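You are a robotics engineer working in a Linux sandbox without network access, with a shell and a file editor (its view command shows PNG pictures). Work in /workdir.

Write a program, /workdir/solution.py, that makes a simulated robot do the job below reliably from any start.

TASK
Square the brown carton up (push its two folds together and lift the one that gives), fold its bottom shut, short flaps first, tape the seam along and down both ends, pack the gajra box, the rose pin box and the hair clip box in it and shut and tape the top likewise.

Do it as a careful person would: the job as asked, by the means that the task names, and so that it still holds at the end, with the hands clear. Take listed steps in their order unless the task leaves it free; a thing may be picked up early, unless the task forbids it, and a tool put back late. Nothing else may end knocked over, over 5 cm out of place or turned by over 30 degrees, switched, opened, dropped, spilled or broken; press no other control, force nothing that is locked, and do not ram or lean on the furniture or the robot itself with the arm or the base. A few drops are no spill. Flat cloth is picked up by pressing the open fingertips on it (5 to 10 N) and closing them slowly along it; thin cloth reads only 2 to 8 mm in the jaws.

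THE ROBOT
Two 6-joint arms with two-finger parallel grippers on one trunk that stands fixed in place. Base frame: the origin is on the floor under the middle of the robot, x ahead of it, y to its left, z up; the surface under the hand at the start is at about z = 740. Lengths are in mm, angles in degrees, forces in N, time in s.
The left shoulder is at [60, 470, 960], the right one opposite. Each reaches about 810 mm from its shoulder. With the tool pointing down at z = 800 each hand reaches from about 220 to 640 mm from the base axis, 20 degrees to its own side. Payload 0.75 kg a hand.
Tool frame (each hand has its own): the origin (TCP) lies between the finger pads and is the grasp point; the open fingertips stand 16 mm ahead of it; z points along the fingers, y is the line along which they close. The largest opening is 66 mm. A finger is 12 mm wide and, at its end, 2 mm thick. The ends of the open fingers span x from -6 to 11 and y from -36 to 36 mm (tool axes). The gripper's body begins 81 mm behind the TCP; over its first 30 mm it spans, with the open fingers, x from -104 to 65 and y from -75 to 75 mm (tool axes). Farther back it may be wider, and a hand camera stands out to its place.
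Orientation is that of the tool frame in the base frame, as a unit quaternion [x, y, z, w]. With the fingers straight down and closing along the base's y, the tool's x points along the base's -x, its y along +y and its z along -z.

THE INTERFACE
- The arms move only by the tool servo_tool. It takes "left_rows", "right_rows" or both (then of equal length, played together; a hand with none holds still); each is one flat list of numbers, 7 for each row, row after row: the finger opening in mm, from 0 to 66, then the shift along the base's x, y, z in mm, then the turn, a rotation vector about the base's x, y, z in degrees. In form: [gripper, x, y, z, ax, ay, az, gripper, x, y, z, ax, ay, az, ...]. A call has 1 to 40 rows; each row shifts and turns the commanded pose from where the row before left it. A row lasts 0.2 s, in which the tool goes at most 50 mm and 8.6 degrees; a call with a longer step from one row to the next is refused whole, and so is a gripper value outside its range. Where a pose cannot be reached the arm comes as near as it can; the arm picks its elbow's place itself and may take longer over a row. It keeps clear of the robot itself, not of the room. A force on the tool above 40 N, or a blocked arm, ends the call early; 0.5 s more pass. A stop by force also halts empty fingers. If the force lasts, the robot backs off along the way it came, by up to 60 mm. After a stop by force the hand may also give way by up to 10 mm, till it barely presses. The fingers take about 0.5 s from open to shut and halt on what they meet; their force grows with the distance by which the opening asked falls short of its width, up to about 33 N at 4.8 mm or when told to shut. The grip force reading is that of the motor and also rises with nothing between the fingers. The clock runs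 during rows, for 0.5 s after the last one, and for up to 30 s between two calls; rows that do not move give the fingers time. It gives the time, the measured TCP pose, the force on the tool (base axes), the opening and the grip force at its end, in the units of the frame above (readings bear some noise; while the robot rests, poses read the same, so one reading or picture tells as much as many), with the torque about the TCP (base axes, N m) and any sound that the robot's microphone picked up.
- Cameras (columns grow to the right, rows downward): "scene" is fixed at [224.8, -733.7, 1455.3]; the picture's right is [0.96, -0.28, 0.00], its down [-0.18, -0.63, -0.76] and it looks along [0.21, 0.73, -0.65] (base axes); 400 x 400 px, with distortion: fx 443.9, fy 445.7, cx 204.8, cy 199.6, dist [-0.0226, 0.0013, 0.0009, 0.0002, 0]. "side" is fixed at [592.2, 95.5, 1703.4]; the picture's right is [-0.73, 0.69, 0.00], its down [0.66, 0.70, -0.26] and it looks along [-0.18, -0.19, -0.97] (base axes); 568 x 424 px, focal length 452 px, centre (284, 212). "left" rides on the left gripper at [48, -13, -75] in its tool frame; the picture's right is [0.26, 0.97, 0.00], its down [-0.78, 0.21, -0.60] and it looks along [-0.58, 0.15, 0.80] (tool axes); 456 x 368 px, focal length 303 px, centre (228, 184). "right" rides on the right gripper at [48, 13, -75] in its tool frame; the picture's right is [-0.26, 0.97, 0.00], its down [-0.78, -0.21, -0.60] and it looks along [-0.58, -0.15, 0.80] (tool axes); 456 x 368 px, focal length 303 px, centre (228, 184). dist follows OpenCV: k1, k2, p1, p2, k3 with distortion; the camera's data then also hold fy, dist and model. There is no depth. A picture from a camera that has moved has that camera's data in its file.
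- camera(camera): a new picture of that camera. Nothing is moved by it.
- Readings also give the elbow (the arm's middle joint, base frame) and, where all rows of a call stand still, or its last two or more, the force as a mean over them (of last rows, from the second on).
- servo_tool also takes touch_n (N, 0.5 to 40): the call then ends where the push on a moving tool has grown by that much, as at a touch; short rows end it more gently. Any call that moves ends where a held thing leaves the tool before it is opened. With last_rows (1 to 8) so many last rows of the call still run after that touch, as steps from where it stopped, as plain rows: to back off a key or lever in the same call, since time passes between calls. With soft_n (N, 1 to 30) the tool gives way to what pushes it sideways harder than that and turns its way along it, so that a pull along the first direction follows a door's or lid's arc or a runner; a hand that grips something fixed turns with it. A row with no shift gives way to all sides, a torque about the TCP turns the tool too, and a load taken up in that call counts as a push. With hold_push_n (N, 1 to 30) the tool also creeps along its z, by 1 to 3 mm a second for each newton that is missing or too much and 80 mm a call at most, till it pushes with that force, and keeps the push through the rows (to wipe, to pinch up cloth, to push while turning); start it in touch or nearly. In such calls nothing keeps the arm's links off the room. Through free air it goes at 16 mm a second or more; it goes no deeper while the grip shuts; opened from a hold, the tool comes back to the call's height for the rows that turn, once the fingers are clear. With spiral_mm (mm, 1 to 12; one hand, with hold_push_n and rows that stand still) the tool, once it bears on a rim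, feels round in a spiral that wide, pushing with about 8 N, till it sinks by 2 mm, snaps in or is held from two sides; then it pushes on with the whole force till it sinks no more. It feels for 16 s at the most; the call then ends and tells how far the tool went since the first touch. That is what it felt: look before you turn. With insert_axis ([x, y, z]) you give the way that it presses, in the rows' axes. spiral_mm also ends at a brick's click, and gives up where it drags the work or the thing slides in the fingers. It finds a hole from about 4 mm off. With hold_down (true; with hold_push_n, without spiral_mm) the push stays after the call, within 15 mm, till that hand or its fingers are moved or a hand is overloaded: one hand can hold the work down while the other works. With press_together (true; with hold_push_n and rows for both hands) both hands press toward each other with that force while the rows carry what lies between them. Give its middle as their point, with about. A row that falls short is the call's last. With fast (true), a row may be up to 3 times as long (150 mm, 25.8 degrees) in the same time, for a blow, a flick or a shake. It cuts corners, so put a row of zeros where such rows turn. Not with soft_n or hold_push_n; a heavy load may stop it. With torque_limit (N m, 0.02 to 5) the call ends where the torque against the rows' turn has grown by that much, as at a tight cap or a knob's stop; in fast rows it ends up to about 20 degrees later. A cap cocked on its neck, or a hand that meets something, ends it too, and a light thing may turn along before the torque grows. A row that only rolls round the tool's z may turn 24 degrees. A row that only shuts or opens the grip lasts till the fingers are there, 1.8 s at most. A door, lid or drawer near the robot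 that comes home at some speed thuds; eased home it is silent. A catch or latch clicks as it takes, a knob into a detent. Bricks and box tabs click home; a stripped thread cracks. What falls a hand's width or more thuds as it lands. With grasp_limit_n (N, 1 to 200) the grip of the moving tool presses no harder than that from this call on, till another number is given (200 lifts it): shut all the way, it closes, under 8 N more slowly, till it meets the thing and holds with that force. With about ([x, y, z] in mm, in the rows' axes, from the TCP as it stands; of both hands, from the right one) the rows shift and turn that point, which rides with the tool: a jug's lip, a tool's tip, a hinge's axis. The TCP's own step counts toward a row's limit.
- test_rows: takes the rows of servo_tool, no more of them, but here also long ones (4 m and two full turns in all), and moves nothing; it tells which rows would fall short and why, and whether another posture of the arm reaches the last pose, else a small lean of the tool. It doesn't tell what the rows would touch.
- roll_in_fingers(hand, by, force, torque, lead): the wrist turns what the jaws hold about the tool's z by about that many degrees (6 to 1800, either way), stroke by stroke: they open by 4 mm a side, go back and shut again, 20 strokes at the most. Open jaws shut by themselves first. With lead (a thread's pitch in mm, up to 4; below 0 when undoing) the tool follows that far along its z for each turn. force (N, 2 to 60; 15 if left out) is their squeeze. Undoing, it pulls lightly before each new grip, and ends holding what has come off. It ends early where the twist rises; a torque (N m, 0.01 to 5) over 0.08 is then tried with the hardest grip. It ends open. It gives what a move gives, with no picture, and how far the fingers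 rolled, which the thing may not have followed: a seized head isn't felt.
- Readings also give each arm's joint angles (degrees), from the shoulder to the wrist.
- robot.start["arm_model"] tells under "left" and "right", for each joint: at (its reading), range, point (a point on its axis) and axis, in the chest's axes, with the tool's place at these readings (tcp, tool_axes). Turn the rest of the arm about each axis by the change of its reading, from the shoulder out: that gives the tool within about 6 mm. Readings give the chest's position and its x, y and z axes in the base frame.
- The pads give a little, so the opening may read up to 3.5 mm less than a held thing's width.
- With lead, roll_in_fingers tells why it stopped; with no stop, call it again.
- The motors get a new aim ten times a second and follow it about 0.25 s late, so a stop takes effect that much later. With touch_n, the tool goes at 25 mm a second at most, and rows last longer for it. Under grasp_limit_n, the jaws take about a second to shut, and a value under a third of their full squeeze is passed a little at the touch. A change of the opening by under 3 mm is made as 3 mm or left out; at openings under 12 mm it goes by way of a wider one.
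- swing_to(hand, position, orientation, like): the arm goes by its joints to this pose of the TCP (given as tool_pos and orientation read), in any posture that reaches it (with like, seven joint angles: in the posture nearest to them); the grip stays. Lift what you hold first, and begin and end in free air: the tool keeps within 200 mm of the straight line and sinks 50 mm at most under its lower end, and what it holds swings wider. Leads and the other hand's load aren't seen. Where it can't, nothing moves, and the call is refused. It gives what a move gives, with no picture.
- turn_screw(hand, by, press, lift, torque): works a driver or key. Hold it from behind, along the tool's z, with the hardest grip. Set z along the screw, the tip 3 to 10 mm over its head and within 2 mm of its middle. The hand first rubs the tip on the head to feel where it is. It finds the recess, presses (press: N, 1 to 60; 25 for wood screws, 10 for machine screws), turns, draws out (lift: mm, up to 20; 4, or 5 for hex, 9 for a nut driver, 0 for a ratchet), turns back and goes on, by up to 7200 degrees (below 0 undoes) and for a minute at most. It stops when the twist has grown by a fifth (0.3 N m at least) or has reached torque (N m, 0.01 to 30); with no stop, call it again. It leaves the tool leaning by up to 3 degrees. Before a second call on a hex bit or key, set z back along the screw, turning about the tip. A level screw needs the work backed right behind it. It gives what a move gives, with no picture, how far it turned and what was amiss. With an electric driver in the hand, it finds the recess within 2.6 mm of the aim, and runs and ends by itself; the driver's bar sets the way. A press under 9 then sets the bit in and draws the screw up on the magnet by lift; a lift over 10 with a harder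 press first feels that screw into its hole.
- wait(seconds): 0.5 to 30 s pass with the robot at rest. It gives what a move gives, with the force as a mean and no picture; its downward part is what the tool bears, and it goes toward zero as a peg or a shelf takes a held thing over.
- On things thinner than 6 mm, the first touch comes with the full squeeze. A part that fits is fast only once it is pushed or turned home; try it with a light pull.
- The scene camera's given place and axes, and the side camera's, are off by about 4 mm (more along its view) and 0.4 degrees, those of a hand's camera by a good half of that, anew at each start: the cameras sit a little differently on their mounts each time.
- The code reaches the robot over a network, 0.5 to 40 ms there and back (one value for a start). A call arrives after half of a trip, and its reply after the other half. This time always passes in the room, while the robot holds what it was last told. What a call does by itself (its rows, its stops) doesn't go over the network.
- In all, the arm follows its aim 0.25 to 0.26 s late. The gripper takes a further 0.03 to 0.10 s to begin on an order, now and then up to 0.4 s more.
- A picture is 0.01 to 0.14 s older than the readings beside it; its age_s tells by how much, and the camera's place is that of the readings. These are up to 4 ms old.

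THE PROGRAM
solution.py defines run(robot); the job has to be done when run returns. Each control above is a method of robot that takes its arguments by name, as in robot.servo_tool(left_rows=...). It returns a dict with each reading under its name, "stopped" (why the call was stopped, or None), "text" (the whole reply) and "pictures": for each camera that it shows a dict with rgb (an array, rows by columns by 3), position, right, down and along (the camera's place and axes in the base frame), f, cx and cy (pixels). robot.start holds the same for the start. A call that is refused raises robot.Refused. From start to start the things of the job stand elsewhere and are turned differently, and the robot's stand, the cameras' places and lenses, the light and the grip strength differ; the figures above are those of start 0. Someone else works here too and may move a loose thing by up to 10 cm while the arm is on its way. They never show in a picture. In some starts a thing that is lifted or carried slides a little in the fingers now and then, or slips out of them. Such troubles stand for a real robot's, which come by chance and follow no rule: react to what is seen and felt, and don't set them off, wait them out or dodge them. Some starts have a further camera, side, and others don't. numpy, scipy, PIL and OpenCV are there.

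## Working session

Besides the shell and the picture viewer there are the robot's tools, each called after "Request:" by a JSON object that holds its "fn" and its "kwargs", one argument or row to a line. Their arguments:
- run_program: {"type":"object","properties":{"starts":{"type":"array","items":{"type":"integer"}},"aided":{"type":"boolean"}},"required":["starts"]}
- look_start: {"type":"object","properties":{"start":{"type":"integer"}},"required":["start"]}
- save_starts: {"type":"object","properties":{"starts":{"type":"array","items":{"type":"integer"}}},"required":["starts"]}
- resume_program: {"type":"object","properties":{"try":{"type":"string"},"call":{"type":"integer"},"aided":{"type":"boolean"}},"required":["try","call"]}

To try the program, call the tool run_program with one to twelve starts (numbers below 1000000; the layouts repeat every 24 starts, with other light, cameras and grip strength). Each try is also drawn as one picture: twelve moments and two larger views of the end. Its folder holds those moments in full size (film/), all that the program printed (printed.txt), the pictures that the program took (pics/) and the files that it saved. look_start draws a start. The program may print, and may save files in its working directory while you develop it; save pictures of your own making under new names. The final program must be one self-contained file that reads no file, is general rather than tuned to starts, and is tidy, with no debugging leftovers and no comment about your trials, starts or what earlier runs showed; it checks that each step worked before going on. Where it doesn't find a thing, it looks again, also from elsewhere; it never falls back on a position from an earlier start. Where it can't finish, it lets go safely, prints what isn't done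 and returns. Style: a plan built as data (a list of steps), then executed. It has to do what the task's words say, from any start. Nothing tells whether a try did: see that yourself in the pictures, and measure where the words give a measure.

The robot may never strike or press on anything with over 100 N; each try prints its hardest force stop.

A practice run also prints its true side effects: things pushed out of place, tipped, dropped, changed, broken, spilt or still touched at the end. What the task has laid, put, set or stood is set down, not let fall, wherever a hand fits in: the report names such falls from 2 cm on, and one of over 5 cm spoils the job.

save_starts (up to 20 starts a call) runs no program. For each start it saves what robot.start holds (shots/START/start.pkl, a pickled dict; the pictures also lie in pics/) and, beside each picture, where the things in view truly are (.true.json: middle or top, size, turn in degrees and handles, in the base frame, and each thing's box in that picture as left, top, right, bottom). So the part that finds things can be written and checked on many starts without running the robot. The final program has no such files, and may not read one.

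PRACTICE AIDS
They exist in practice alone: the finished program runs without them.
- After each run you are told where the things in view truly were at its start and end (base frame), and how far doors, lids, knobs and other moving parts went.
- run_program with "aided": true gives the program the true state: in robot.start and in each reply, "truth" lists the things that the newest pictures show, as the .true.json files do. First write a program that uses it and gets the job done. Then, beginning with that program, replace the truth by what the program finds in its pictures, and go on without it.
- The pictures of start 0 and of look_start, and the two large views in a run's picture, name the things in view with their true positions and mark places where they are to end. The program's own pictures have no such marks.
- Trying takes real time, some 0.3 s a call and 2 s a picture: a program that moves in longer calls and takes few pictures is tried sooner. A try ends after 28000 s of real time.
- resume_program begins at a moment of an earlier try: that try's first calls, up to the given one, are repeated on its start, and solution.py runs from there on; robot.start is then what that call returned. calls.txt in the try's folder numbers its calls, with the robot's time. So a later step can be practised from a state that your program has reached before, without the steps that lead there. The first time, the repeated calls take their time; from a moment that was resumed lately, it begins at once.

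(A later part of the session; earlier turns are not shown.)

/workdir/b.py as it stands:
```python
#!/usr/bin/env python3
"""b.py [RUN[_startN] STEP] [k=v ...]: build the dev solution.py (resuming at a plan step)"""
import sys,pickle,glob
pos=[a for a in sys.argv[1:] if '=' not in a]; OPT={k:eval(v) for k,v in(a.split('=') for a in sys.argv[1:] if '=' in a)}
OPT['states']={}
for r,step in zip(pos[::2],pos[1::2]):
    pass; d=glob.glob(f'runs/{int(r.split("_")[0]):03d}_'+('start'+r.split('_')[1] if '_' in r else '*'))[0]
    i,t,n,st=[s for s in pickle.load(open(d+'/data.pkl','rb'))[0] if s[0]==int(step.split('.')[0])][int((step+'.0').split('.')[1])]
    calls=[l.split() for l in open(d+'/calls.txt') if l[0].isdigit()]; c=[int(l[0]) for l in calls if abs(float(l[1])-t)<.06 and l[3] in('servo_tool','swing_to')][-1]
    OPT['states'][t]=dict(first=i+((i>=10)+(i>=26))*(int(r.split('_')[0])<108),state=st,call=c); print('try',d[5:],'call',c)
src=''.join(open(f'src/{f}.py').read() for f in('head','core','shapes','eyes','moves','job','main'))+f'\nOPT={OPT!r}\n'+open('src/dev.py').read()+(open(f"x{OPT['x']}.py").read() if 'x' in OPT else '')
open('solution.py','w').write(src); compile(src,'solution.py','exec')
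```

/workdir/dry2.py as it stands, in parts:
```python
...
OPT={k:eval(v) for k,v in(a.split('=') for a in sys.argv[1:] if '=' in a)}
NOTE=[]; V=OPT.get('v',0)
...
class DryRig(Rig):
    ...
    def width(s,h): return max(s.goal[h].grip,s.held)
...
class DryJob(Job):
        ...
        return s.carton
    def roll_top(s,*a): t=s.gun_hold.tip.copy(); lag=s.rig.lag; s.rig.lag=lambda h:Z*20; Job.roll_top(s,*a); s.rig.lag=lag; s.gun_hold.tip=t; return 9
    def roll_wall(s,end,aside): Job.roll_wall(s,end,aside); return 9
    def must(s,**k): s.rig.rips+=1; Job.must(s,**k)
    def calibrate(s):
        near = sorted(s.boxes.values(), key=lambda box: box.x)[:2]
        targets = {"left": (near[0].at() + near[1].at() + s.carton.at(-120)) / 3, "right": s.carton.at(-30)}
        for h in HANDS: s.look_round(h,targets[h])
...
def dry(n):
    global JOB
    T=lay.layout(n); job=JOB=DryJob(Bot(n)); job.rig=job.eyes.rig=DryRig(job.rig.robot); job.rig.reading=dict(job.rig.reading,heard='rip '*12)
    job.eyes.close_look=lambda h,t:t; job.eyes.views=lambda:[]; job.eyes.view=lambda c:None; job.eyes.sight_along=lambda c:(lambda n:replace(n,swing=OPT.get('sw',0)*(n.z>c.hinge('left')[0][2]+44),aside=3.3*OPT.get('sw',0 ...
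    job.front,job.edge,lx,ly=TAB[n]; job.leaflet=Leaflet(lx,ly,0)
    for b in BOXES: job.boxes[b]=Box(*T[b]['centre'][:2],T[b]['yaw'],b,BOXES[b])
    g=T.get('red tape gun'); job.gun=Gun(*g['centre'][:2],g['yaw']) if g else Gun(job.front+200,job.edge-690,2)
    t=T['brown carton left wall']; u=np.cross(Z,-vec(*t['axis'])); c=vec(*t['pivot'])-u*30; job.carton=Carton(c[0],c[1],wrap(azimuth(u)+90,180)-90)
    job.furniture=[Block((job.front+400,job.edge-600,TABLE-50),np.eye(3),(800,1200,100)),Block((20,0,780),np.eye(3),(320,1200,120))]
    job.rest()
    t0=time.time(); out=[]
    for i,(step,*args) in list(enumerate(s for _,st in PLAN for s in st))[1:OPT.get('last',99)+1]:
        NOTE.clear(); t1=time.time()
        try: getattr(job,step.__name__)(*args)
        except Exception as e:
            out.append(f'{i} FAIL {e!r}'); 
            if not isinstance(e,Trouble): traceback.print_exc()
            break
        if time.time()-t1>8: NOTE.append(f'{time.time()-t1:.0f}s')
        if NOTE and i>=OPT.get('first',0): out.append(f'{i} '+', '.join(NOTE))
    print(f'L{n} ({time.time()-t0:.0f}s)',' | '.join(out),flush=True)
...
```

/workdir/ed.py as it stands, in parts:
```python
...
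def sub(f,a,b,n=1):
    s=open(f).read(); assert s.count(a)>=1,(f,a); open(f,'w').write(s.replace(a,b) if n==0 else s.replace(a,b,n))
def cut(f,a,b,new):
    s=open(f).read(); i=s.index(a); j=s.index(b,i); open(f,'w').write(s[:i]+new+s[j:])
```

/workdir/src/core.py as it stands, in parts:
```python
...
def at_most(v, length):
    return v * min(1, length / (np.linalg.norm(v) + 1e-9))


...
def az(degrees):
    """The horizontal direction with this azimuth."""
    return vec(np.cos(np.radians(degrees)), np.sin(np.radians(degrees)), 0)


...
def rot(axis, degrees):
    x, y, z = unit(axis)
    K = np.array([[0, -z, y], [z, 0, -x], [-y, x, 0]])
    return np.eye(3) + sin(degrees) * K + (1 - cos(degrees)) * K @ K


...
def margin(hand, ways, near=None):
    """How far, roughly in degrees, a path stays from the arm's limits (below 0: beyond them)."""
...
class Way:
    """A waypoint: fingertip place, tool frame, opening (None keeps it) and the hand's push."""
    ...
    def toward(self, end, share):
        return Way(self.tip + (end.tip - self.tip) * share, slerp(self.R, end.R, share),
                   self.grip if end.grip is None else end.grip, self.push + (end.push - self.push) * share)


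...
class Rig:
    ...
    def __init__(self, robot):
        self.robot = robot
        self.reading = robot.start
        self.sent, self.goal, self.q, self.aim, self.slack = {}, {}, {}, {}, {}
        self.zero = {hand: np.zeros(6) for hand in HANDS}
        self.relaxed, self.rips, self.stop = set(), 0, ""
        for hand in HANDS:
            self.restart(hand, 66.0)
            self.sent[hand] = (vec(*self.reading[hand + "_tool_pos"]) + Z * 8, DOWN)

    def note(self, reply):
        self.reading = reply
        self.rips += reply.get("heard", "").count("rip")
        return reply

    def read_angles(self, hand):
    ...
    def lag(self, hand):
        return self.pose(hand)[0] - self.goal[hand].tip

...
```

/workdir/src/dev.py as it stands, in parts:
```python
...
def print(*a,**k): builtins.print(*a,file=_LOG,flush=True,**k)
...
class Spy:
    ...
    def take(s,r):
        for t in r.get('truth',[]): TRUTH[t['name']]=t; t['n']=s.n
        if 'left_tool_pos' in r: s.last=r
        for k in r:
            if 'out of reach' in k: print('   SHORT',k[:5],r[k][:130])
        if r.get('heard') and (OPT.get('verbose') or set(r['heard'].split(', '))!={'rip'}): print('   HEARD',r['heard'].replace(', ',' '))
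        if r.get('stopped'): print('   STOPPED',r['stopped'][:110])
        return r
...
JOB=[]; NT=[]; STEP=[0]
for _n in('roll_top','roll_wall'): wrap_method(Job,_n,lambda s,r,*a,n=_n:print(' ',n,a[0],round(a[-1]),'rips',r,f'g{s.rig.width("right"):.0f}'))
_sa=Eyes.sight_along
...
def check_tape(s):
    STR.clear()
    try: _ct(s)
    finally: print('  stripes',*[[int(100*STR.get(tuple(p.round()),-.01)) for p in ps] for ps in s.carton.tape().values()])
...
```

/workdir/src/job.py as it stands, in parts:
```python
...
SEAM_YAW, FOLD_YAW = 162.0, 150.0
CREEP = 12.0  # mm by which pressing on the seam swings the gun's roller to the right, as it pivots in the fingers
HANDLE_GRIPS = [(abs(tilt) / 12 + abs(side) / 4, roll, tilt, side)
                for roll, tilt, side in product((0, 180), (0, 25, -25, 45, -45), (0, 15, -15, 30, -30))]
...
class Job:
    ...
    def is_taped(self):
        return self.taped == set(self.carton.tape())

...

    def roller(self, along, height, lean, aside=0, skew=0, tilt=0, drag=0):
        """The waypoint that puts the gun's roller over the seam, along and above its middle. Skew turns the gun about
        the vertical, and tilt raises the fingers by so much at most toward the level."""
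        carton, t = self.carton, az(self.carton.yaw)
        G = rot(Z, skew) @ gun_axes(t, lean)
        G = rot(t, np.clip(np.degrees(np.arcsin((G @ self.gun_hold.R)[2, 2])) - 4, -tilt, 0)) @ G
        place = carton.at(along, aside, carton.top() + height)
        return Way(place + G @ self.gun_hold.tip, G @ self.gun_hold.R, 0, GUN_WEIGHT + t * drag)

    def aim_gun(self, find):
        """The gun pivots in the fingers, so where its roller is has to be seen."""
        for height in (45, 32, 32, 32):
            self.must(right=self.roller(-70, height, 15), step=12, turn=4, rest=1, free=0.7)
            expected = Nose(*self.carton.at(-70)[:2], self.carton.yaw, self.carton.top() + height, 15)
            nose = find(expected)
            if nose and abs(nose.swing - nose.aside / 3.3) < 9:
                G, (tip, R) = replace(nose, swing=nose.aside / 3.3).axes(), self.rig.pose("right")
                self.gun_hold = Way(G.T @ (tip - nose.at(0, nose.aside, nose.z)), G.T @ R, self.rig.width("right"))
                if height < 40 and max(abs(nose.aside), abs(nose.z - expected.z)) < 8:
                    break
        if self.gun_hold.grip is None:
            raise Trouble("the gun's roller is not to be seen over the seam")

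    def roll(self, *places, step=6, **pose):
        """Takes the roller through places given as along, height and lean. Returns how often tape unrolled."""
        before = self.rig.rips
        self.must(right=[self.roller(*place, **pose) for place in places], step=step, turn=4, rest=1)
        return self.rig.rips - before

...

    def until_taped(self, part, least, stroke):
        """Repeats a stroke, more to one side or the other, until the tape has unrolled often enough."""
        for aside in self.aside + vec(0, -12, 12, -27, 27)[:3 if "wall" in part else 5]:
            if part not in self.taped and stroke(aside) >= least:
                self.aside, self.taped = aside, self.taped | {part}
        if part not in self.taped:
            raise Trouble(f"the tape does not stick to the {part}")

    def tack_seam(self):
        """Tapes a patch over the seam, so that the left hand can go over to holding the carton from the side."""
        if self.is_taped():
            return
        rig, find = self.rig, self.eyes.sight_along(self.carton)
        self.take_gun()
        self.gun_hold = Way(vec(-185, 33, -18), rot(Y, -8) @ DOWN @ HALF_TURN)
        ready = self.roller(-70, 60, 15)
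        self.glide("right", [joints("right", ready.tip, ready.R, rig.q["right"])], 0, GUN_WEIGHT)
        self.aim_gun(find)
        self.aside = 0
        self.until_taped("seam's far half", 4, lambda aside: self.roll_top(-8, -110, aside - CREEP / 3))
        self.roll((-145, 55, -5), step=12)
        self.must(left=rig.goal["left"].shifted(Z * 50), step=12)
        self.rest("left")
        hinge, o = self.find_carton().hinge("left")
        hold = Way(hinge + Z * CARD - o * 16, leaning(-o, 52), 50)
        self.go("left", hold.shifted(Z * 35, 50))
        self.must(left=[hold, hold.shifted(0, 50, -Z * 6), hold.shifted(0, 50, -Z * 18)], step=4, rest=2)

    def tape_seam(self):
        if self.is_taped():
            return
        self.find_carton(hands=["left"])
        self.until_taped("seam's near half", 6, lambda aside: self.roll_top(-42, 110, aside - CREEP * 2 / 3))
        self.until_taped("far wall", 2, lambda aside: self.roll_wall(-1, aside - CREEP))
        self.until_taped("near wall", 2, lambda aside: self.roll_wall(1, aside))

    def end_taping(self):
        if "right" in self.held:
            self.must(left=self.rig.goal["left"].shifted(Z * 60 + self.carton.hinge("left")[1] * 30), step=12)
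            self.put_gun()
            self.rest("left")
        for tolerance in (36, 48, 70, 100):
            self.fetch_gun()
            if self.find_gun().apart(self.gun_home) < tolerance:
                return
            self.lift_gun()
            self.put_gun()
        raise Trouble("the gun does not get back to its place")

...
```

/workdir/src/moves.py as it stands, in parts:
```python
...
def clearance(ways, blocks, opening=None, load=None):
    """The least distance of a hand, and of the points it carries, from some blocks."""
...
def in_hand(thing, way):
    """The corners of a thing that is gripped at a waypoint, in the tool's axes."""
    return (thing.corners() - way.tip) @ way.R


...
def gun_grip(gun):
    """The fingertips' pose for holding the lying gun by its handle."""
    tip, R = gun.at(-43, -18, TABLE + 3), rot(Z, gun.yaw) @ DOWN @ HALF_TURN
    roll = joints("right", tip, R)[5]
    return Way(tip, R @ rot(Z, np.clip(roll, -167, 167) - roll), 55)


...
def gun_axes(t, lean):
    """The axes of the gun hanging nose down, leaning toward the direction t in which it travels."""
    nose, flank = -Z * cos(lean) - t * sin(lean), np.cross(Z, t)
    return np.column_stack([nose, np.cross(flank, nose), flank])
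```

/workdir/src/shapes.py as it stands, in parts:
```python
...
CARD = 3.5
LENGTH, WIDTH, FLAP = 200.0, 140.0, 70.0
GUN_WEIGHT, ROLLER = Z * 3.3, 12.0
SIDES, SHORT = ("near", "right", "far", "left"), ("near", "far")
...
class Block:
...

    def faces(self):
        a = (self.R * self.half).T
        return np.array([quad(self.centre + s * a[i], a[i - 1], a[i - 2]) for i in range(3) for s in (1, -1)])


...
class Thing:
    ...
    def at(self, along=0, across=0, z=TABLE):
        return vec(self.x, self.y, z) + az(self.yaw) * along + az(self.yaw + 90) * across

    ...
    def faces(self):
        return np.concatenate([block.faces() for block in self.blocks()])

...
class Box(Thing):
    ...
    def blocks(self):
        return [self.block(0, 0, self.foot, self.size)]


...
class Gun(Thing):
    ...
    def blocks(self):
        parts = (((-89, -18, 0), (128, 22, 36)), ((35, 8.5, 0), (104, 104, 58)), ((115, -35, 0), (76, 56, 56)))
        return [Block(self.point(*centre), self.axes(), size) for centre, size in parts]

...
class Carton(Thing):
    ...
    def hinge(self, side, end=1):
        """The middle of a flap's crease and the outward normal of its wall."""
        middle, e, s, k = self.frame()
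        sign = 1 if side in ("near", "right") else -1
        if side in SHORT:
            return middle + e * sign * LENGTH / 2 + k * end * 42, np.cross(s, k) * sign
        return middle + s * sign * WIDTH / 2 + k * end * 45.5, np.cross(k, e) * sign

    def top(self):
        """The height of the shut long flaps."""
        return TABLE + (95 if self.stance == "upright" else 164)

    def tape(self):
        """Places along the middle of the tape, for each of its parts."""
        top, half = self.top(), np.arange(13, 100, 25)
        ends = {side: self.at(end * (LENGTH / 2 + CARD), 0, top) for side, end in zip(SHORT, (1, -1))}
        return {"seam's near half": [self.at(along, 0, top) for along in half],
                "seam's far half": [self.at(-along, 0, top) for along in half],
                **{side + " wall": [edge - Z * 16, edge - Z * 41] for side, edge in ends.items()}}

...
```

```bash
cd /workdir && cat ed.py | head -20; cat > e67.py <<'E'
from ed import *
sub(C,'self.relaxed, self.rips, self.stop = set(), 0, ""','self.relaxed, self.heard, self.stop = set(), "", ""')
sub(C,'''        self.rips += reply.get("heard", "").count("rip")
        return reply
''','''        self.heard += reply.get("heard", "")
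        return reply

    def rips(self):
        """How often the tape has been heard to unroll without parting in between."""
        return max(part.count("rip") for part in self.heard.split("snap"))
''')
cut(J,'CREEP = 12.0','HANDLE_GRIPS','')
cut(J,'    def roller(self','    def aim_gun','''    def roller(self, along, height, lean, aside=0, skew=0, swing=0, push=0):
        """The waypoint that puts the gun's roller over the seam, along and above its middle. Skew turns the gun about
        the vertical, and swing turns its nose to the left about the seam."""
        carton, t = self.carton, az(self.carton.yaw)
        G = rot(t, -swing) @ rot(Z, skew) @ gun_axes(t, lean)
        place = carton.at(along, aside, carton.top() + height)
        return Way(place + G @ self.gun_hold.tip, G @ self.gun_hold.R, 0, GUN_WEIGHT + push)

    def comfort(self, places, **pose):
        """Up to 10 where the roller gets through these places with the arm off its limits and the gun off the things."""
        ways, gun = [self.roller(*place, **pose) for place in places], self.held["right"][0]
        room = clearance(ways, self.furniture + self.leaflet.blocks(), load=in_hand(gun, gun_grip(gun)))
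        return min(margin("right", [self.rig.goal["right"].toward(ways[0], 0.3), *ways], self.rig.q["right"]), room - 4, 10)

''')
cut(J,'    def roll(self','    def until_taped','''    def roll(self, *places, step=12, **pose):
        """Takes the roller through places given as along, height and lean."""
        self.must(right=[self.roller(*place, **pose) for place in places], step=step, turn=4, rest=1)

    def roll_top(self, first, last, aside):
        """Presses the roller on the seam and draws it along. The touch also tells how far the gun has slid in the
        fingers. Returns how often the tape unrolled."""
        rig, way = self.rig, np.sign(last - first)
        lean, height, touches = 12 + 11 * way, ROLLER, []
        pose = max((dict(aside=aside, skew=skew, swing=swing) for skew in (0, 6, 12) for swing in (0, 4, 8, 12)),
                   key=lambda pose: min(self.comfort([(first, 36, 12), (first, 12, lean), (last, 12, lean), (last, 36, lean)], **pose), 5)
                   - pose["skew"] / 12 - pose["swing"] / 3)
        self.roll((first, 36, 12), **pose)
        rig.heard = ""
        for along in (first, first, *np.linspace(first, last, 1 + abs(last - first) // 20)):
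            moving = along != first
            if moving and not rig.rips():
                last = first
                break
            self.roll((along, height, lean if moving else 12), step=6, push=az(self.carton.yaw) * 2 * way * moving - Z * 7.5, **pose)
            touches.append(height + rig.lag("right")[2])
            height += 0.7 * np.clip(rig.lag("right")[2], -10, 10)
        self.roll((last, 36, lean), **pose)
        self.gun_hold.tip[0] -= np.median(touches[2:]) - ROLLER
        return rig.rips()

    def roll_wall(self, end, aside, start, rips):
        """Presses the roller on a short wall, so far below its edge, and draws it down until the tape has unrolled so
        often. The gun gives way by prying the fingers open, which a twist of the hand makes up for.
        Returns how often the tape did unroll, or None if the roller has ridden over the edge."""
        rig, out, offset = self.rig, az(self.carton.yaw) * end, np.zeros(3)
        poses = product((60, 66, 72), (0, -6, 6, -12, 12)) if end > 0 else product((-12, -20, -28, -36), (9,))
        lean, swing = max(poses, key=lambda pose: abs(pose[0]) / 6 - abs(pose[1]) / 8 + self.comfort(
            [(end * 136, 36, pose[0]), (end * 136, -48, pose[0]), (end * 110, -48, pose[0])], swing=pose[1]))

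        def press(along, height, force):
            way = self.roller(end * along, height, lean, aside, swing=swing, push=-out * force)
            twist = np.interp(rig.width("right") - self.gun_hold.grip, (0, 1, 2, 7), (0, 5, 9, 20)) + 0.6 * force
            self.must(right=Way(way.tip + offset, rot(np.cross(Z, out), twist) @ way.R, 0, way.push), step=6, turn=3, rest=1)
            miss = rig.pose("right")[0] - way.tip
            offset[:] = at_most(offset - 0.7 * (miss - out * (miss @ out)), 12)
            return miss @ out

        self.roll((end * 136, 36, lean), (end * 136, start, lean), aside=aside, swing=swing)
        press(124, start, 0)
        rig.heard, height, force, sunk = "", start, 0, False
        while rig.rips() < rips and height > start - 52 and force < (10 if rig.rips() else 7.5) and not sunk:
            force += 0.3 if rig.rips() else max(0.5, 0.3 * (6 - force))
            height -= 6 if rig.rips() else 1
            sunk = press(116, height, force) < -20
        self.roll((end * 136, height, lean), (end * 136, 36, lean), step=8, aside=aside, swing=swing)
        return None if sunk else rig.rips()

    def tape_wall(self, end, aside):
        """Tapes down a short wall, beginning higher or lower until the tape runs from the edge for its full length."""
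        start = -5
        for attempt in range(3):
            rips = self.roll_wall(end, aside, start, 3)
            if rips is not None and rips not in (1, 2):
                break
            start += -9 if rips is None else 8
        if end < 0 and (rips or 0) >= 3:
            self.roll_wall(end, aside, start - 3, 1)
        return rips or 0

''')
sub(J,'lambda aside: self.roll_top(-8, -110, aside - CREEP / 3))\n        self.roll((-145, 55, -5), step=12)','lambda aside: self.roll_top(-10, -92, aside))\n        self.roll((-145, 75, -5))')
sub(J,'''self.until_taped("seam's far half", 4''','''self.until_taped("patch", 4''')
cut(J,'''        self.until_taped("seam's near half"''','    def end_taping','''        self.until_taped("far wall", 3, lambda aside: self.tape_wall(-1, aside))
        self.until_taped("seam", 10, lambda aside: self.roll_top(-91, 96, aside))
        self.until_taped("near wall", 3, lambda aside: self.tape_wall(1, aside))
        self.roll((0, 60, 15), swing=max((0, 8, 16), key=lambda swing: self.comfort([(0, 60, 15)], swing=swing)))

''')
sub(J,'return self.taped == set(self.carton.tape())','return self.taped >= set(self.carton.tape())')
cut(S,'        top, half = self.top()','    def faces(self):\n        k, faces','''        places = {"seam": [self.at(along, 0, self.top()) for along in range(-90, 91, 20)]}
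        for side, end in zip(SHORT, (1, -1)):
            places[side + " wall"] = [self.at(end * (LENGTH / 2 + CARD), 0, self.top() - down) for down in (11, 30, 50)]
        return places

''')
sub(D,"""print(' ',n,a[0],round(a[-1]),'rips',r,f'g{s.rig.width("right"):.0f}'))""","""print(' ',n,*[round(x) for x in a],'rips',r,s.rig.heard.replace('rip','R').replace('snap','S').replace(', ',''),f'g{s.rig.width("right"):.0f}'))""")
sub(D,"set(r['heard'].split(', '))!={'rip'}","set(r['heard'].split(', '))-{'rip','snap'}")
sub(D,"    STR.clear()\n","    STR.clear(); s.gaps+=list(s.carton.tape())*3*OPT.get('once',0)\n")
cut('dry2.py',"    def roll_top(s","    def calibrate","""    def roll_top(s,*a): Job.roll_top(s,*a); return 19
    def roll_wall(s,*a):
        s.rig.rips=lambda:1; Job.roll_wall(s,*a); s.rig.rips=lambda:19
        if OPT.get('w') and a[-1]>1: NOTE.append(str(s.lastpose))
        return 9
    def roll(s,*p,**k): Job.roll(s,*p,**k); s.lastpose=(p[-1][2],k.get('swing'))
""")
sub('dry2.py',"job.rig.reading=dict(job.rig.reading,heard='rip '*12)","job.rig.rips=lambda:19")
sub('dry2.py',"c.hinge('left')[0][2]+44","c.top()+40",2)
E
python3 e67.py; OMP_NUM_THREADS=1 ./dry2.py 0 5 14 17 w=1 first=12;  OMP_NUM_THREADS=1 ./dry2.py 0 5 14 17 w=1 first=12 sw=10;  OMP_NUM_THREADS=1 ./dry2.py 0 5 14 17 w=1 first=12 sw=-10
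```

```text
H,C,S,E,M,J,D=['src/%s.py'%n for n in('head','core','shapes','eyes','moves','job','dev')]
def sub(f,a,b,n=1):
    s=open(f).read(); assert s.count(a)>=1,(f,a); open(f,'w').write(s.replace(a,b) if n==0 else s.replace(a,b,n))
def cut(f,a,b,new):
    s=open(f).read(); i=s.index(a); j=s.index(b,i); open(f,'w').write(s[:i]+new+s[j:])
L0 (10s) 13 (-36, 9), (72, 6) | 31 (-20, 9), press:r hits -4, roll_wall:r hits -4, (60, -12)
L5 (10s) 13 (-36, 9), (72, 0) | 31 (-28, 9), press:r hits -4, roll_wall:r hits -4, (60, -12)
L17 (7s) 13 (-36, 9), (72, 6) | 20 pack:r~-4 | 22 pack:r~-4 | 24 pack:r~-4 | 31 (-28, 9), press:r hits -4, roll_wall:r hits -4, (60, -12)
L14 (9s) 13 (-28, 9), (72, 6) | 31 (-12, 9), press:r hits -4, roll_wall:r hits -4, (60, -12)
L0 (10s) 13 (-36, 9), (72, 0) | 31 (-20, 9), press:r hits -4, press:r hits -10, roll_wall:r hits -9, (60, -12)
L5 (11s) 13 (-36, 9), (72, 0) | 31 (-28, 9), press:r hits -4, press:r hits -10, roll_wall:r hits -9, (60, -12)
L17 (7s) 13 (-36, 9), (72, 0) | 20 pack:r~-4 | 22 pack:r~-4 | 24 pack:r~-4 | 31 (-28, 9), press:r hits -4, press:r hits -10, roll_wall:r hits -9, (60, -12)
L14 (9s) 13 (-28, 9), (72, 0) | 31 (-12, 9), press:r hits -4, press:r hits -10, roll_wall:r hits -9, (60, -12)
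L0 (10s) 13 (-36, 9), (72, -6) | 31 (-28, 9), (60, -12)
L5 (10s) 13 (-36, 9), (72, 0) | 31 (-36, 9), (60, -12)
L17 (7s) 13 (-36, 9), (72, 0) | 20 pack:r~-4 | 22 pack:r~-4 | 24 pack:r~-4 | 31 (-36, 9), (60, -12)
L14 (9s) 13 (-28, 9), (72, -6) | 31 (-12, 9), (60, -12)
```

```bash
cd /workdir && python3 - <<'E'
from ed import *
sub(J,'height > start - 52','height > start - 48')
sub(J,'product((60, 66, 72), (0, -6, 6, -12, 12))','product((54, 60, 66, 72), (0, -6, 6, -12, 12))')
E
./b.py cap=3 cap1=2 last=15 once=1
```

```text
(no output)
```

Request:
{"fn": "run_program", "kwargs": {
  "starts": [49,40,53,55,51,62],
  "aided": true
}}

```text
start 49: the program ran to its end; ended at 687 s after 305 calls; force stops 0; side effects: none; picture: runs/124_start49/film.png
truly, at the start (base frame, mm): brown carton middle [399.0, -132.0, 742.0], turned -96.0 degrees; gajra box middle [331.0, 94.0, 758.0], turned -88.0 degrees; brown carton inside top [360.0, -128.0, 813.0], turned -96.0 degrees; rose pin box middle [476.0, 47.0, 755.0], turned -46.0 degrees; hair clip box middle [611.0, 98.0, 757.0], turned 100.0 degrees; brown carton back wall middle [385.0, -271.0, 751.0], turned to 178.0 degrees (shut 90.0, open 0.0); brown carton back bottom flap middle [304.0, -263.0, 751.0], turned to 0.0 degrees (shut 90.0, open 0.0); brown carton front bottom flap middle [318.0, -124.0, 742.0], turned to 0.0 degrees (shut 90.0, open 0.0); brown carton left wall middle [402.0, -102.0, 748.0], turned to 2.0 degrees (shut 90.0, open 0.0); brown carton right bottom flap middle [305.0, -293.0, 744.0], turned to -0.0 degrees (shut 90.0, open 0.0); brown carton left bottom flap middle [325.0, -94.0, 748.0], turned to 0.0 degrees (shut 90.0, open 0.0); brown carton back top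 flap middle [466.0, -280.0, 751.0], turned to 0.0 degrees (shut 90.0, open 0.0); brown carton front top flap middle [480.0, -140.0, 742.0], turned to 0.0 degrees (shut 90.0, open 0.0); brown carton left top flap middle [479.0, -110.0, 748.0], turned to 0.0 degrees (shut 90.0, open 0.0); red tape gun middle [471.0, -481.0, 769.0], turned 2.0 degrees; carton leaflet middle [741.0, -231.0, 873.0], turned -89.0 degrees
truly, at the end (base frame, mm): brown carton middle [356.0, -101.0, 856.0], turned -16.0 degrees; gajra box middle [329.0, 141.0, 758.0], turned 180.0 degrees; brown carton inside top [375.0, -32.0, 896.0], turned -16.0 degrees; rose pin box middle [467.0, 140.0, 755.0], turned 0.0 degrees; hair clip box middle [611.0, 98.0, 757.0], turned 100.0 degrees; red tape gun middle [477.0, -479.0, 769.0], turned 7.0 degrees; silk kerchief middle [463.0, -741.0, 765.0], its own corners [[355.0, -760.0, 804.0], [375.0, -645.0, 740.0], [603.0, -779.0, 741.0], [513.0, -865.0, 776.0]], 27% lying open; brown carton back wall middle [395.0, 37.0, 856.0], turned to 90.2 degrees (shut 90.0, open 0.0); brown carton back bottom flap middle [386.0, 3.0, 902.0], turned to 90.3 degrees (shut 90.0, open 0.0); brown carton left bottom flap middle [312.0, -14.0, 898.0], turned to 90.0 degrees (shut 90.0, open 0.0); brown carton left wall middle [278.0, -4.0, 856.0], turned to 89.8 degrees (shut 90.0, open 0.0)
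truly, parts that move: brown carton back wall turns from 90 (shut) to 0 (open) degrees: 178 at the start, 45 to 178 on the way, 90.2 at the end; brown carton back bottom flap turns from 90 (shut) to 0 (open) degrees: 0 at the start, -0.4 to 90.4 on the way, 90.3 at the end; brown carton front bottom flap turns from 90 (shut) to 0 (open) degrees: 0 at the start, -0.1 to 90.4 on the way, 90.3 at the end; brown carton left wall turns from 90 (shut) to 0 (open) degrees: 2 at the start, 2 to 135 on the way, 89.8 at the end; brown carton right bottom flap turns from 90 (shut) to 0 (open) degrees: -0 at the start, -0 to 135.2 on the way, 90 at the end; brown carton left bottom flap turns from 90 (shut) to 0 (open) degrees: 0 at the start, -0.3 to 136.7 on the way, 90 at the end; brown carton back top flap turns from 90 (shut) to 0 (open) degrees: 0 at the start, -0.1 to 1.6 on the way, 0.5 at the end; brown carton front top flap turns from 90 (shut) to 0 (open) degrees: 0 at the start, -0.2 to 2.5 on the way, 0.3 at the end

start 40: the program ran to its end; ended at 854 s after 367 calls; force stops 0; side effects: carton left is still touched; picture: runs/124_start40/film.png
truly, at the start (base frame, mm): brown carton middle [371.0, -51.0, 742.0], turned -93.0 degrees; gajra box middle [387.0, 113.0, 758.0], turned -167.0 degrees; brown carton inside top [332.0, -49.0, 813.0], turned -93.0 degrees; rose pin box middle [387.0, 213.0, 755.0], turned -17.0 degrees; hair clip box middle [512.0, 115.0, 757.0], turned 71.0 degrees; brown carton back bottom flap middle [284.0, -187.0, 751.0], turned to 0.0 degrees (shut 90.0, open 0.0); brown carton back wall middle [365.0, -191.0, 751.0], turned to 178.0 degrees (shut 90.0, open 0.0); brown carton left bottom flap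 middle [295.0, -17.0, 748.0], turned to 0.0 degrees (shut 90.0, open 0.0); brown carton right bottom flap middle [286.0, -217.0, 744.0], turned to -0.0 degrees (shut 90.0, open 0.0); brown carton front bottom flap middle [290.0, -47.0, 742.0], turned to 0.0 degrees (shut 90.0, open 0.0); brown carton left wall middle [373.0, -21.0, 748.0], turned to 2.0 degrees (shut 90.0, open 0.0); brown carton right wall middle [363.0, -221.0, 744.0], turned to 2.0 degrees (shut 90.0, open 0.0); brown carton back top flap middle [446.0, -195.0, 751.0], turned to 0.0 degrees (shut 90.0, open 0.0); brown carton right top flap middle [441.0, -225.0, 744.0], turned to -0.0 degrees (shut 90.0, open 0.0); brown carton front top flap middle [452.0, -55.0, 742.0], turned to 0.0 degrees (shut 90.0, open 0.0); brown carton left top flap middle [450.0, -25.0, 748.0], turned to 0.0 degrees (shut 90.0, open 0.0)
truly, at the end (base frame, mm): brown carton middle [264.0, -42.0, 856.0], turned -28.0 degrees; gajra box middle [410.0, 243.0, 758.0], turned 1.0 degrees; brown carton inside top [298.0, 21.0, 896.0], turned -28.0 degrees; rose pin box middle [272.0, 240.0, 755.0], turned 0.0 degrees; hair clip box middle [528.0, 241.0, 757.0], turned 180.0 degrees; brown carton front bottom flap middle [281.0, -11.0, 902.0], turned to 90.1 degrees (shut 90.0, open 0.0); brown carton right bottom flap middle [359.0, -11.0, 898.0], turned to 89.9 degrees (shut 90.0, open 0.0); brown carton back bottom flap middle [319.0, 51.0, 901.0], turned to 90.3 degrees (shut 90.0, open 0.0); brown carton left bottom flap middle [241.0, 50.0, 898.0], turned to 89.9 degrees (shut 90.0, open 0.0); brown carton right wall middle [390.0, -29.0, 856.0], turned to 87.9 degrees (shut 90.0, open 0.0); brown carton back wall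 middle [336.0, 82.0, 856.0], turned to 92.1 degrees (shut 90.0, open 0.0); brown carton left wall middle [210.0, 68.0, 856.0], turned to 87.9 degrees (shut 90.0, open 0.0); brown carton front top flap middle [263.0, -43.0, 775.0], turned to -0.4 degrees (shut 90.0, open 0.0); brown carton right top flap middle [390.0, -30.0, 779.0], turned to -1.3 degrees (shut 90.0, open 0.0); brown carton left top flap middle [211.0, 68.0, 779.0], turned to 1.3 degrees (shut 90.0, open 0.0); carton leaflet middle [690.0, -140.0, 873.0], turned -90.0 degrees
truly, parts that move: brown carton back bottom flap turns from 90 (shut) to 0 (open) degrees: 0 at the start, -1.9 to 90.4 on the way, 90.3 at the end; brown carton back wall turns from 90 (shut) to 0 (open) degrees: 178 at the start, 45 to 178 on the way, 92.1 at the end; brown carton left bottom flap turns from 90 (shut) to 0 (open) degrees: 0 at the start, -0.2 to 133.8 on the way, 89.9 at the end; brown carton right bottom flap turns from 90 (shut) to 0 (open) degrees: -0 at the start, -0 to 133.2 on the way, 89.9 at the end; brown carton front bottom flap turns from 90 (shut) to 0 (open) degrees: 0 at the start, -0.2 to 90.4 on the way, 90.1 at the end; brown carton left wall turns from 90 (shut) to 0 (open) degrees: 2 at the start, 2 to 135 on the way, 87.9 at the end; brown carton right wall turns from 90 (shut) to 0 (open) degrees: 2 at the start, 2 to 135 on the way, 87.9 at the end; brown carton back top flap turns from 90 (shut) to 0 (open) degrees: 0 at the start, -0.4 to 19.5 on the way, 8.9 at the end

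start 53: the program ran to its end; ended at 710 s after 291 calls; force stops 0; side effects: none; picture: runs/124_start53/film.png
truly, at the start (base frame, mm): brown carton middle [443.0, -216.0, 742.0], turned -90.0 degrees; gajra box middle [353.0, 4.0, 758.0], turned -86.0 degrees; brown carton inside top [403.0, -216.0, 813.0], turned -90.0 degrees; rose pin box middle [453.0, 4.0, 755.0], turned -95.0 degrees; hair clip box middle [595.0, -95.0, 757.0], turned 84.0 degrees; brown carton back bottom flap middle [362.0, -356.0, 751.0], turned to 0.0 degrees (shut 90.0, open 0.0); brown carton back wall middle [443.0, -356.0, 751.0], turned to 178.0 degrees (shut 90.0, open 0.0); brown carton front bottom flap middle [362.0, -216.0, 742.0], turned to 0.0 degrees (shut 90.0, open 0.0); brown carton left bottom flap middle [366.0, -186.0, 748.0], turned to 0.0 degrees (shut 90.0, open 0.0); brown carton left wall middle [443.0, -186.0, 748.0], turned to 2.0 degrees (shut 90.0, open 0.0); brown carton right bottom flap middle [366.0, -386.0, 744.0], turned to -0.0 degrees (shut 90.0, open 0.0); brown carton right wall middle [443.0, -386.0, 744.0], turned to 2.0 degrees (shut 90.0, open 0.0); brown carton back top flap middle [524.0, -356.0, 751.0], turned to 0.0 degrees (shut 90.0, open 0.0); brown carton left top flap middle [520.0, -186.0, 748.0], turned to 0.0 degrees (shut 90.0, open 0.0); brown carton front top flap middle [524.0, -216.0, 742.0], turned to 0.0 degrees (shut 90.0, open 0.0); carton leaflet middle [742.0, -286.0, 873.0], turned -90.0 degrees
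truly, at the end (base frame, mm): brown carton middle [340.0, -123.0, 856.0], turned -20.0 degrees; gajra box middle [326.0, 90.0, 758.0], turned 179.0 degrees; brown carton inside top [364.0, -55.0, 896.0], turned -20.0 degrees; rose pin box middle [466.0, 88.0, 755.0], turned -1.0 degrees; hair clip box middle [581.0, 24.0, 757.0], turned 85.0 degrees; red tape gun middle [469.0, -590.0, 769.0], turned 2.0 degrees; silk kerchief middle [463.0, -791.0, 765.0], its own corners [[355.0, -810.0, 804.0], [375.0, -695.0, 740.0], [603.0, -829.0, 741.0], [513.0, -915.0, 776.0]], 27% lying open; brown carton back wall middle [390.0, 12.0, 856.0], turned to 90.3 degrees (shut 90.0, open 0.0); brown carton back bottom flap middle [377.0, -22.0, 902.0], turned to 90.3 degrees (shut 90.0, open 0.0); brown carton left bottom flap middle [303.0, -33.0, 898.0], turned to 90.0 degrees (shut 90.0, open 0.0)
truly, parts that move: brown carton back bottom flap turns from 90 (shut) to 0 (open) degrees: 0 at the start, -1.8 to 90.4 on the way, 90.3 at the end; brown carton back wall turns from 90 (shut) to 0 (open) degrees: 178 at the start, 45 to 178 on the way, 90.3 at the end; brown carton front bottom flap turns from 90 (shut) to 0 (open) degrees: 0 at the start, 0 to 90.4 on the way, 90.3 at the end; brown carton left bottom flap turns from 90 (shut) to 0 (open) degrees: 0 at the start, -0.1 to 140.7 on the way, 90 at the end; brown carton left wall turns from 90 (shut) to 0 (open) degrees: 2 at the start, 2 to 135 on the way, 89.7 at the end; brown carton right bottom flap turns from 90 (shut) to 0 (open) degrees: -0 at the start, -0 to 135 on the way, 90 at the end; brown carton right wall turns from 90 (shut) to 0 (open) degrees: 2 at the start, 2 to 135 on the way, 89.7 at the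 end; brown carton back top flap turns from 90 (shut) to 0 (open) degrees: 0 at the start, 0 to 4.3 on the way, 0.1 at the end

start 55: the program ran to its end; ended at 948 s after 462 calls; force stops 0; side effects: carton back bottom is still touched; tape gun is still touched; picture: runs/124_start55/film.png
truly, at the start (base frame, mm): brown carton middle [407.0, -83.0, 742.0], turned -70.0 degrees; gajra box middle [349.0, 160.0, 758.0], turned -168.0 degrees; brown carton inside top [370.0, -97.0, 813.0], turned -70.0 degrees; rose pin box middle [494.0, 107.0, 755.0], turned 159.0 degrees; hair clip box middle [644.0, 159.0, 757.0], turned -176.0 degrees; brown carton left bottom flap middle [324.0, -82.0, 748.0], turned to 0.0 degrees (shut 90.0, open 0.0); brown carton front bottom flap middle [331.0, -112.0, 742.0], turned to 0.0 degrees (shut 90.0, open 0.0); brown carton back bottom flap middle [379.0, -243.0, 751.0], turned to 0.0 degrees (shut 90.0, open 0.0); brown carton left wall middle [396.0, -55.0, 748.0], turned to 2.0 degrees (shut 90.0, open 0.0); brown carton left top flap middle [469.0, -28.0, 748.0], turned to 0.0 degrees (shut 90.0, open 0.0); brown carton back wall middle [456.0, -215.0, 751.0], turned to 178.0 degrees (shut 90.0, open 0.0); brown carton right bottom flap middle [393.0, -270.0, 744.0], turned to -0.0 degrees (shut 90.0, open 0.0); brown carton right wall middle [466.0, -243.0, 744.0], turned to 2.0 degrees (shut 90.0, open 0.0); brown carton front top flap middle [483.0, -55.0, 742.0], turned to 0.0 degrees (shut 90.0, open 0.0); brown carton back top flap middle [532.0, -186.0, 751.0], turned to 0.0 degrees (shut 90.0, open 0.0); brown carton right top flap middle [539.0, -216.0, 744.0], turned to -0.0 degrees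 (shut 90.0, open 0.0)
truly, at the end (base frame, mm): brown carton middle [360.0, -93.0, 856.0], turned -14.0 degrees; gajra box middle [324.0, 243.0, 758.0], turned 180.0 degrees; brown carton inside top [377.0, -24.0, 896.0], turned -14.0 degrees; rose pin box middle [457.0, 243.0, 755.0], turned -179.0 degrees; hair clip box middle [644.0, 159.0, 757.0], turned -176.0 degrees; brown carton back bottom flap middle [387.0, 11.0, 902.0], turned to 90.3 degrees (shut 90.0, open 0.0); brown carton back wall middle [396.0, 46.0, 856.0], turned to 90.5 degrees (shut 90.0, open 0.0); red tape gun middle [112.0, 9.0, 1033.0], turned -39.0 degrees; brown carton left bottom flap middle [314.0, -8.0, 898.0], turned to 90.0 degrees (shut 90.0, open 0.0); brown carton right bottom flap middle [442.0, -40.0, 898.0], turned to 90.0 degrees (shut 90.0, open 0.0); brown carton front bottom flap middle [369.0, -59.0, 902.0], turned to 89.8 degrees (shut 90.0, open 0.0); brown carton left wall middle [279.0, 1.0, 856.0], turned to 89.5 degrees (shut 90.0, open 0.0); brown carton right wall middle [477.0, -48.0, 856.0], turned to 89.5 degrees (shut 90.0, open 0.0); brown carton left top flap middle [279.0, 1.0, 779.0], turned to -0.0 degrees (shut 90.0, open 0.0); brown carton right top flap middle [477.0, -49.0, 779.0], turned to 0.1 degrees (shut 90.0, open 0.0); brown carton front top flap middle [360.0, -93.0, 775.0], turned to -0.0 degrees (shut 90.0, open 0.0)
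truly, parts that move: brown carton left bottom flap turns from 90 (shut) to 0 (open) degrees: 0 at the start, -0.4 to 136.9 on the way, 90 at the end; brown carton front bottom flap turns from 90 (shut) to 0 (open) degrees: 0 at the start, 0 to 90.4 on the way, 89.8 at the end; brown carton back bottom flap turns from 90 (shut) to 0 (open) degrees: 0 at the start, -0.2 to 90.4 on the way, 90.3 at the end; brown carton left wall turns from 90 (shut) to 0 (open) degrees: 2 at the start, 2 to 135 on the way, 89.5 at the end; brown carton left top flap turns from 90 (shut) to 0 (open) degrees: 0 at the start, 0 to 0 on the way, -0 at the end; brown carton back wall turns from 90 (shut) to 0 (open) degrees: 178 at the start, 45 to 178 on the way, 90.5 at the end; brown carton right bottom flap turns from 90 (shut) to 0 (open) degrees: -0 at the start, -0.2 to 137.2 on the way, 90 at the end; brown carton right wall turns from 90 (shut) to 0 (open) degrees: 2 at the start, 2 to 135 on the way, 89.5 at the end

start 51: the program ran to its end; ended at 675 s after 290 calls; force stops 0; side effects: none; picture: runs/124_start51/film.png
truly, at the start (base frame, mm): brown carton middle [445.0, -131.0, 742.0], turned -96.0 degrees; gajra box middle [299.0, 128.0, 758.0], turned -166.0 degrees; brown carton inside top [406.0, -126.0, 813.0], turned -96.0 degrees; rose pin box middle [430.0, 150.0, 755.0], turned -90.0 degrees; hair clip box middle [459.0, 25.0, 757.0], turned -10.0 degrees; brown carton left bottom flap middle [371.0, -93.0, 748.0], turned to 0.0 degrees (shut 90.0, open 0.0); brown carton front bottom flap middle [364.0, -122.0, 742.0], turned to 0.0 degrees (shut 90.0, open 0.0); brown carton back bottom flap middle [349.0, -261.0, 751.0],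 turned to 0.0 degrees (shut 90.0, open 0.0); brown carton left wall middle [448.0, -101.0, 748.0], turned to 2.0 degrees (shut 90.0, open 0.0); brown carton right bottom flap middle [350.0, -292.0, 744.0], turned to -0.0 degrees (shut 90.0, open 0.0); brown carton back wall middle [430.0, -270.0, 751.0], turned to 178.0 degrees (shut 90.0, open 0.0); brown carton left top flap middle [525.0, -109.0, 748.0], turned to 0.0 degrees (shut 90.0, open 0.0); brown carton front top flap middle [526.0, -139.0, 742.0], turned to 0.0 degrees (shut 90.0, open 0.0); brown carton back top flap middle [511.0, -278.0, 751.0], turned to 0.0 degrees (shut 90.0, open 0.0)
truly, at the end (base frame, mm): brown carton middle [321.0, -85.0, 856.0], turned -18.0 degrees; gajra box middle [298.0, 130.0, 758.0], turned -164.0 degrees; brown carton inside top [344.0, -17.0, 896.0], turned -18.0 degrees; rose pin box middle [427.0, 191.0, 755.0], turned -180.0 degrees; hair clip box middle [549.0, 194.0, 757.0], turned 0.0 degrees; red tape gun middle [411.0, -481.0, 769.0], turned 2.0 degrees; silk kerchief middle [413.0, -691.0, 765.0], its own corners [[305.0, -710.0, 804.0], [325.0, -595.0, 740.0], [553.0, -729.0, 741.0], [463.0, -815.0, 776.0]], 27% lying open; brown carton back wall middle [368.0, 51.0, 856.0], turned to 90.8 degrees (shut 90.0, open 0.0); brown carton back bottom flap middle [357.0, 17.0, 902.0], turned to 90.3 degrees (shut 90.0, open 0.0); brown carton left bottom flap middle [281.0, 3.0, 898.0], turned to 90.0 degrees (shut 90.0, open 0.0); brown carton left wall middle [248.0, 15.0, 856.0], turned to 89.2 degrees (shut 90.0, open 0.0)
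truly, parts that move: brown carton left bottom flap turns from 90 (shut) to 0 (open) degrees: 0 at the start, -0.1 to 137.4 on the way, 90 at the end; brown carton front bottom flap turns from 90 (shut) to 0 (open) degrees: 0 at the start, 0 to 90.3 on the way, 90.2 at the end; brown carton back bottom flap turns from 90 (shut) to 0 (open) degrees: 0 at the start, -0.4 to 90.4 on the way, 90.3 at the end; brown carton left wall turns from 90 (shut) to 0 (open) degrees: 2 at the start, 2 to 135 on the way, 89.2 at the end; brown carton right bottom flap turns from 90 (shut) to 0 (open) degrees: -0 at the start, -0 to 137.4 on the way, 90 at the end; brown carton back wall turns from 90 (shut) to 0 (open) degrees: 178 at the start, 45 to 178 on the way, 90.8 at the end; brown carton left top flap turns from 90 (shut) to 0 (open) degrees: 0 at the start, 0 to 0 on the way, 0 at the end; brown carton front top flap turns from 90 (shut) to 0 (open) degrees: 0 at the start, -0.5 to 2 on the way, 0.5 at the end

start 62: the program ran to its end; ended at 457 s after 183 calls; force stops 1, the hardest at 40 N; side effects: carton left bottom is still touched; carton back bottom is still touched; picture: runs/124_start62/film.png
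truly, at the start (base frame, mm): brown carton middle [397.0, -129.0, 742.0], turned -90.0 degrees; gajra box middle [297.0, 59.0, 758.0], turned 108.0 degrees; brown carton inside top [358.0, -129.0, 813.0], turned -90.0 degrees; rose pin box middle [520.0, 185.0, 755.0], turned 10.0 degrees; hair clip box middle [429.0, 52.0, 757.0], turned -49.0 degrees; brown carton left bottom flap middle [320.0, -99.0, 748.0], turned to 0.0 degrees (shut 90.0, open 0.0); brown carton front bottom flap middle [316.0, -129.0, 742.0], turned to 0.0 degrees (shut 90.0, open 0.0); brown carton back bottom flap middle [315.0, -269.0, 751.0], turned to 0.0 degrees (shut 90.0, open 0.0); brown carton left wall middle [397.0, -99.0, 748.0], turned to 2.0 degrees (shut 90.0, open 0.0); brown carton back wall middle [396.0, -269.0, 751.0], turned to 178.0 degrees (shut 90.0, open 0.0); brown carton right bottom flap middle [319.0, -299.0, 744.0], turned to -0.0 degrees (shut 90.0, open 0.0); brown carton right wall middle [396.0, -300.0, 744.0], turned to 2.0 degrees (shut 90.0, open 0.0); brown carton left top flap middle [475.0, -100.0, 748.0], turned to 0.0 degrees (shut 90.0, open 0.0); brown carton front top flap middle [478.0, -130.0, 742.0], turned to 0.0 degrees (shut 90.0, open 0.0); brown carton back top flap middle [478.0, -270.0, 751.0], turned to 0.0 degrees (shut 90.0, open 0.0); brown carton right top flap middle [473.0, -300.0, 744.0], turned to -0.0 degrees (shut 90.0, open 0.0)
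truly, at the end (base frame, mm): brown carton middle [392.0, -117.0, 856.0], turned 6.0 degrees; gajra box middle [275.0, 188.0, 758.0], turned -178.0 degrees; brown carton inside top [384.0, -46.0, 896.0], turned 6.0 degrees; rose pin box middle [520.0, 185.0, 755.0], turned 10.0 degrees; hair clip box middle [405.0, 189.0, 757.0], turned 1.0 degrees; brown carton left bottom flap middle [317.0, -54.0, 882.0], turned to 116.0 degrees (shut 90.0, open 0.0); brown carton left wall middle [285.0, -56.0, 856.0], turned to 88.0 degrees (shut 90.0, open 0.0); brown carton back bottom flap middle [381.0, 25.0, 938.0], turned to 0.9 degrees (shut 90.0, open 0.0); brown carton back wall middle [381.0, 26.0, 857.0], turned to 92.0 degrees (shut 90.0, open 0.0); brown carton left top flap middle [285.0, -56.0, 779.0], turned to -0.9 degrees (shut 90.0, open 0.0); brown carton front bottom flap middle [392.0, -118.0, 938.0], turned to -1.0 degrees (shut 90.0, open 0.0); brown carton back top flap middle [381.0, 26.0, 775.0], turned to -0.3 degrees (shut 90.0, open 0.0); brown carton right bottom flap middle [467.0, -37.0, 928.0], turned to 34.8 degrees (shut 90.0, open 0.0); brown carton front top flap middle [391.0, -112.0, 775.0], turned to 7.4 degrees (shut 90.0, open 0.0); brown carton right top flap middle [487.0, -35.0, 779.0], turned to 1.4 degrees (shut 90.0, open 0.0); carton leaflet middle [630.0, -96.0, 873.0], turned -85.0 degrees
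truly, parts that move: brown carton left bottom flap turns from 90 (shut) to 0 (open) degrees: 0 at the start, -0.2 to 132.7 on the way, 116 at the end; brown carton front bottom flap turns from 90 (shut) to 0 (open) degrees: 0 at the start, -1.4 to 1.9 on the way, -1 at the end; brown carton back bottom flap turns from 90 (shut) to 0 (open) degrees: 0 at the start, -0.2 to 7.4 on the way, 0.9 at the end; brown carton left wall turns from 90 (shut) to 0 (open) degrees: 2 at the start, 2 to 135 on the way, 88 at the end; brown carton back wall turns from 90 (shut) to 0 (open) degrees: 178 at the start, 45 to 178 on the way, 92 at the end; brown carton right bottom flap turns from 90 (shut) to 0 (open) degrees: -0 at the start, -0.3 to 84.4 on the way, 34.8 at the end; brown carton right wall turns from 90 (shut) to 0 (open) degrees: 2 at the start, 2 to 135 on the way, 92 at the end; brown carton left top flap turns from 90 (shut) to 0 (open) degrees: 0 at the start, -1.3 to 0 on the way, -0.9 at the end
```

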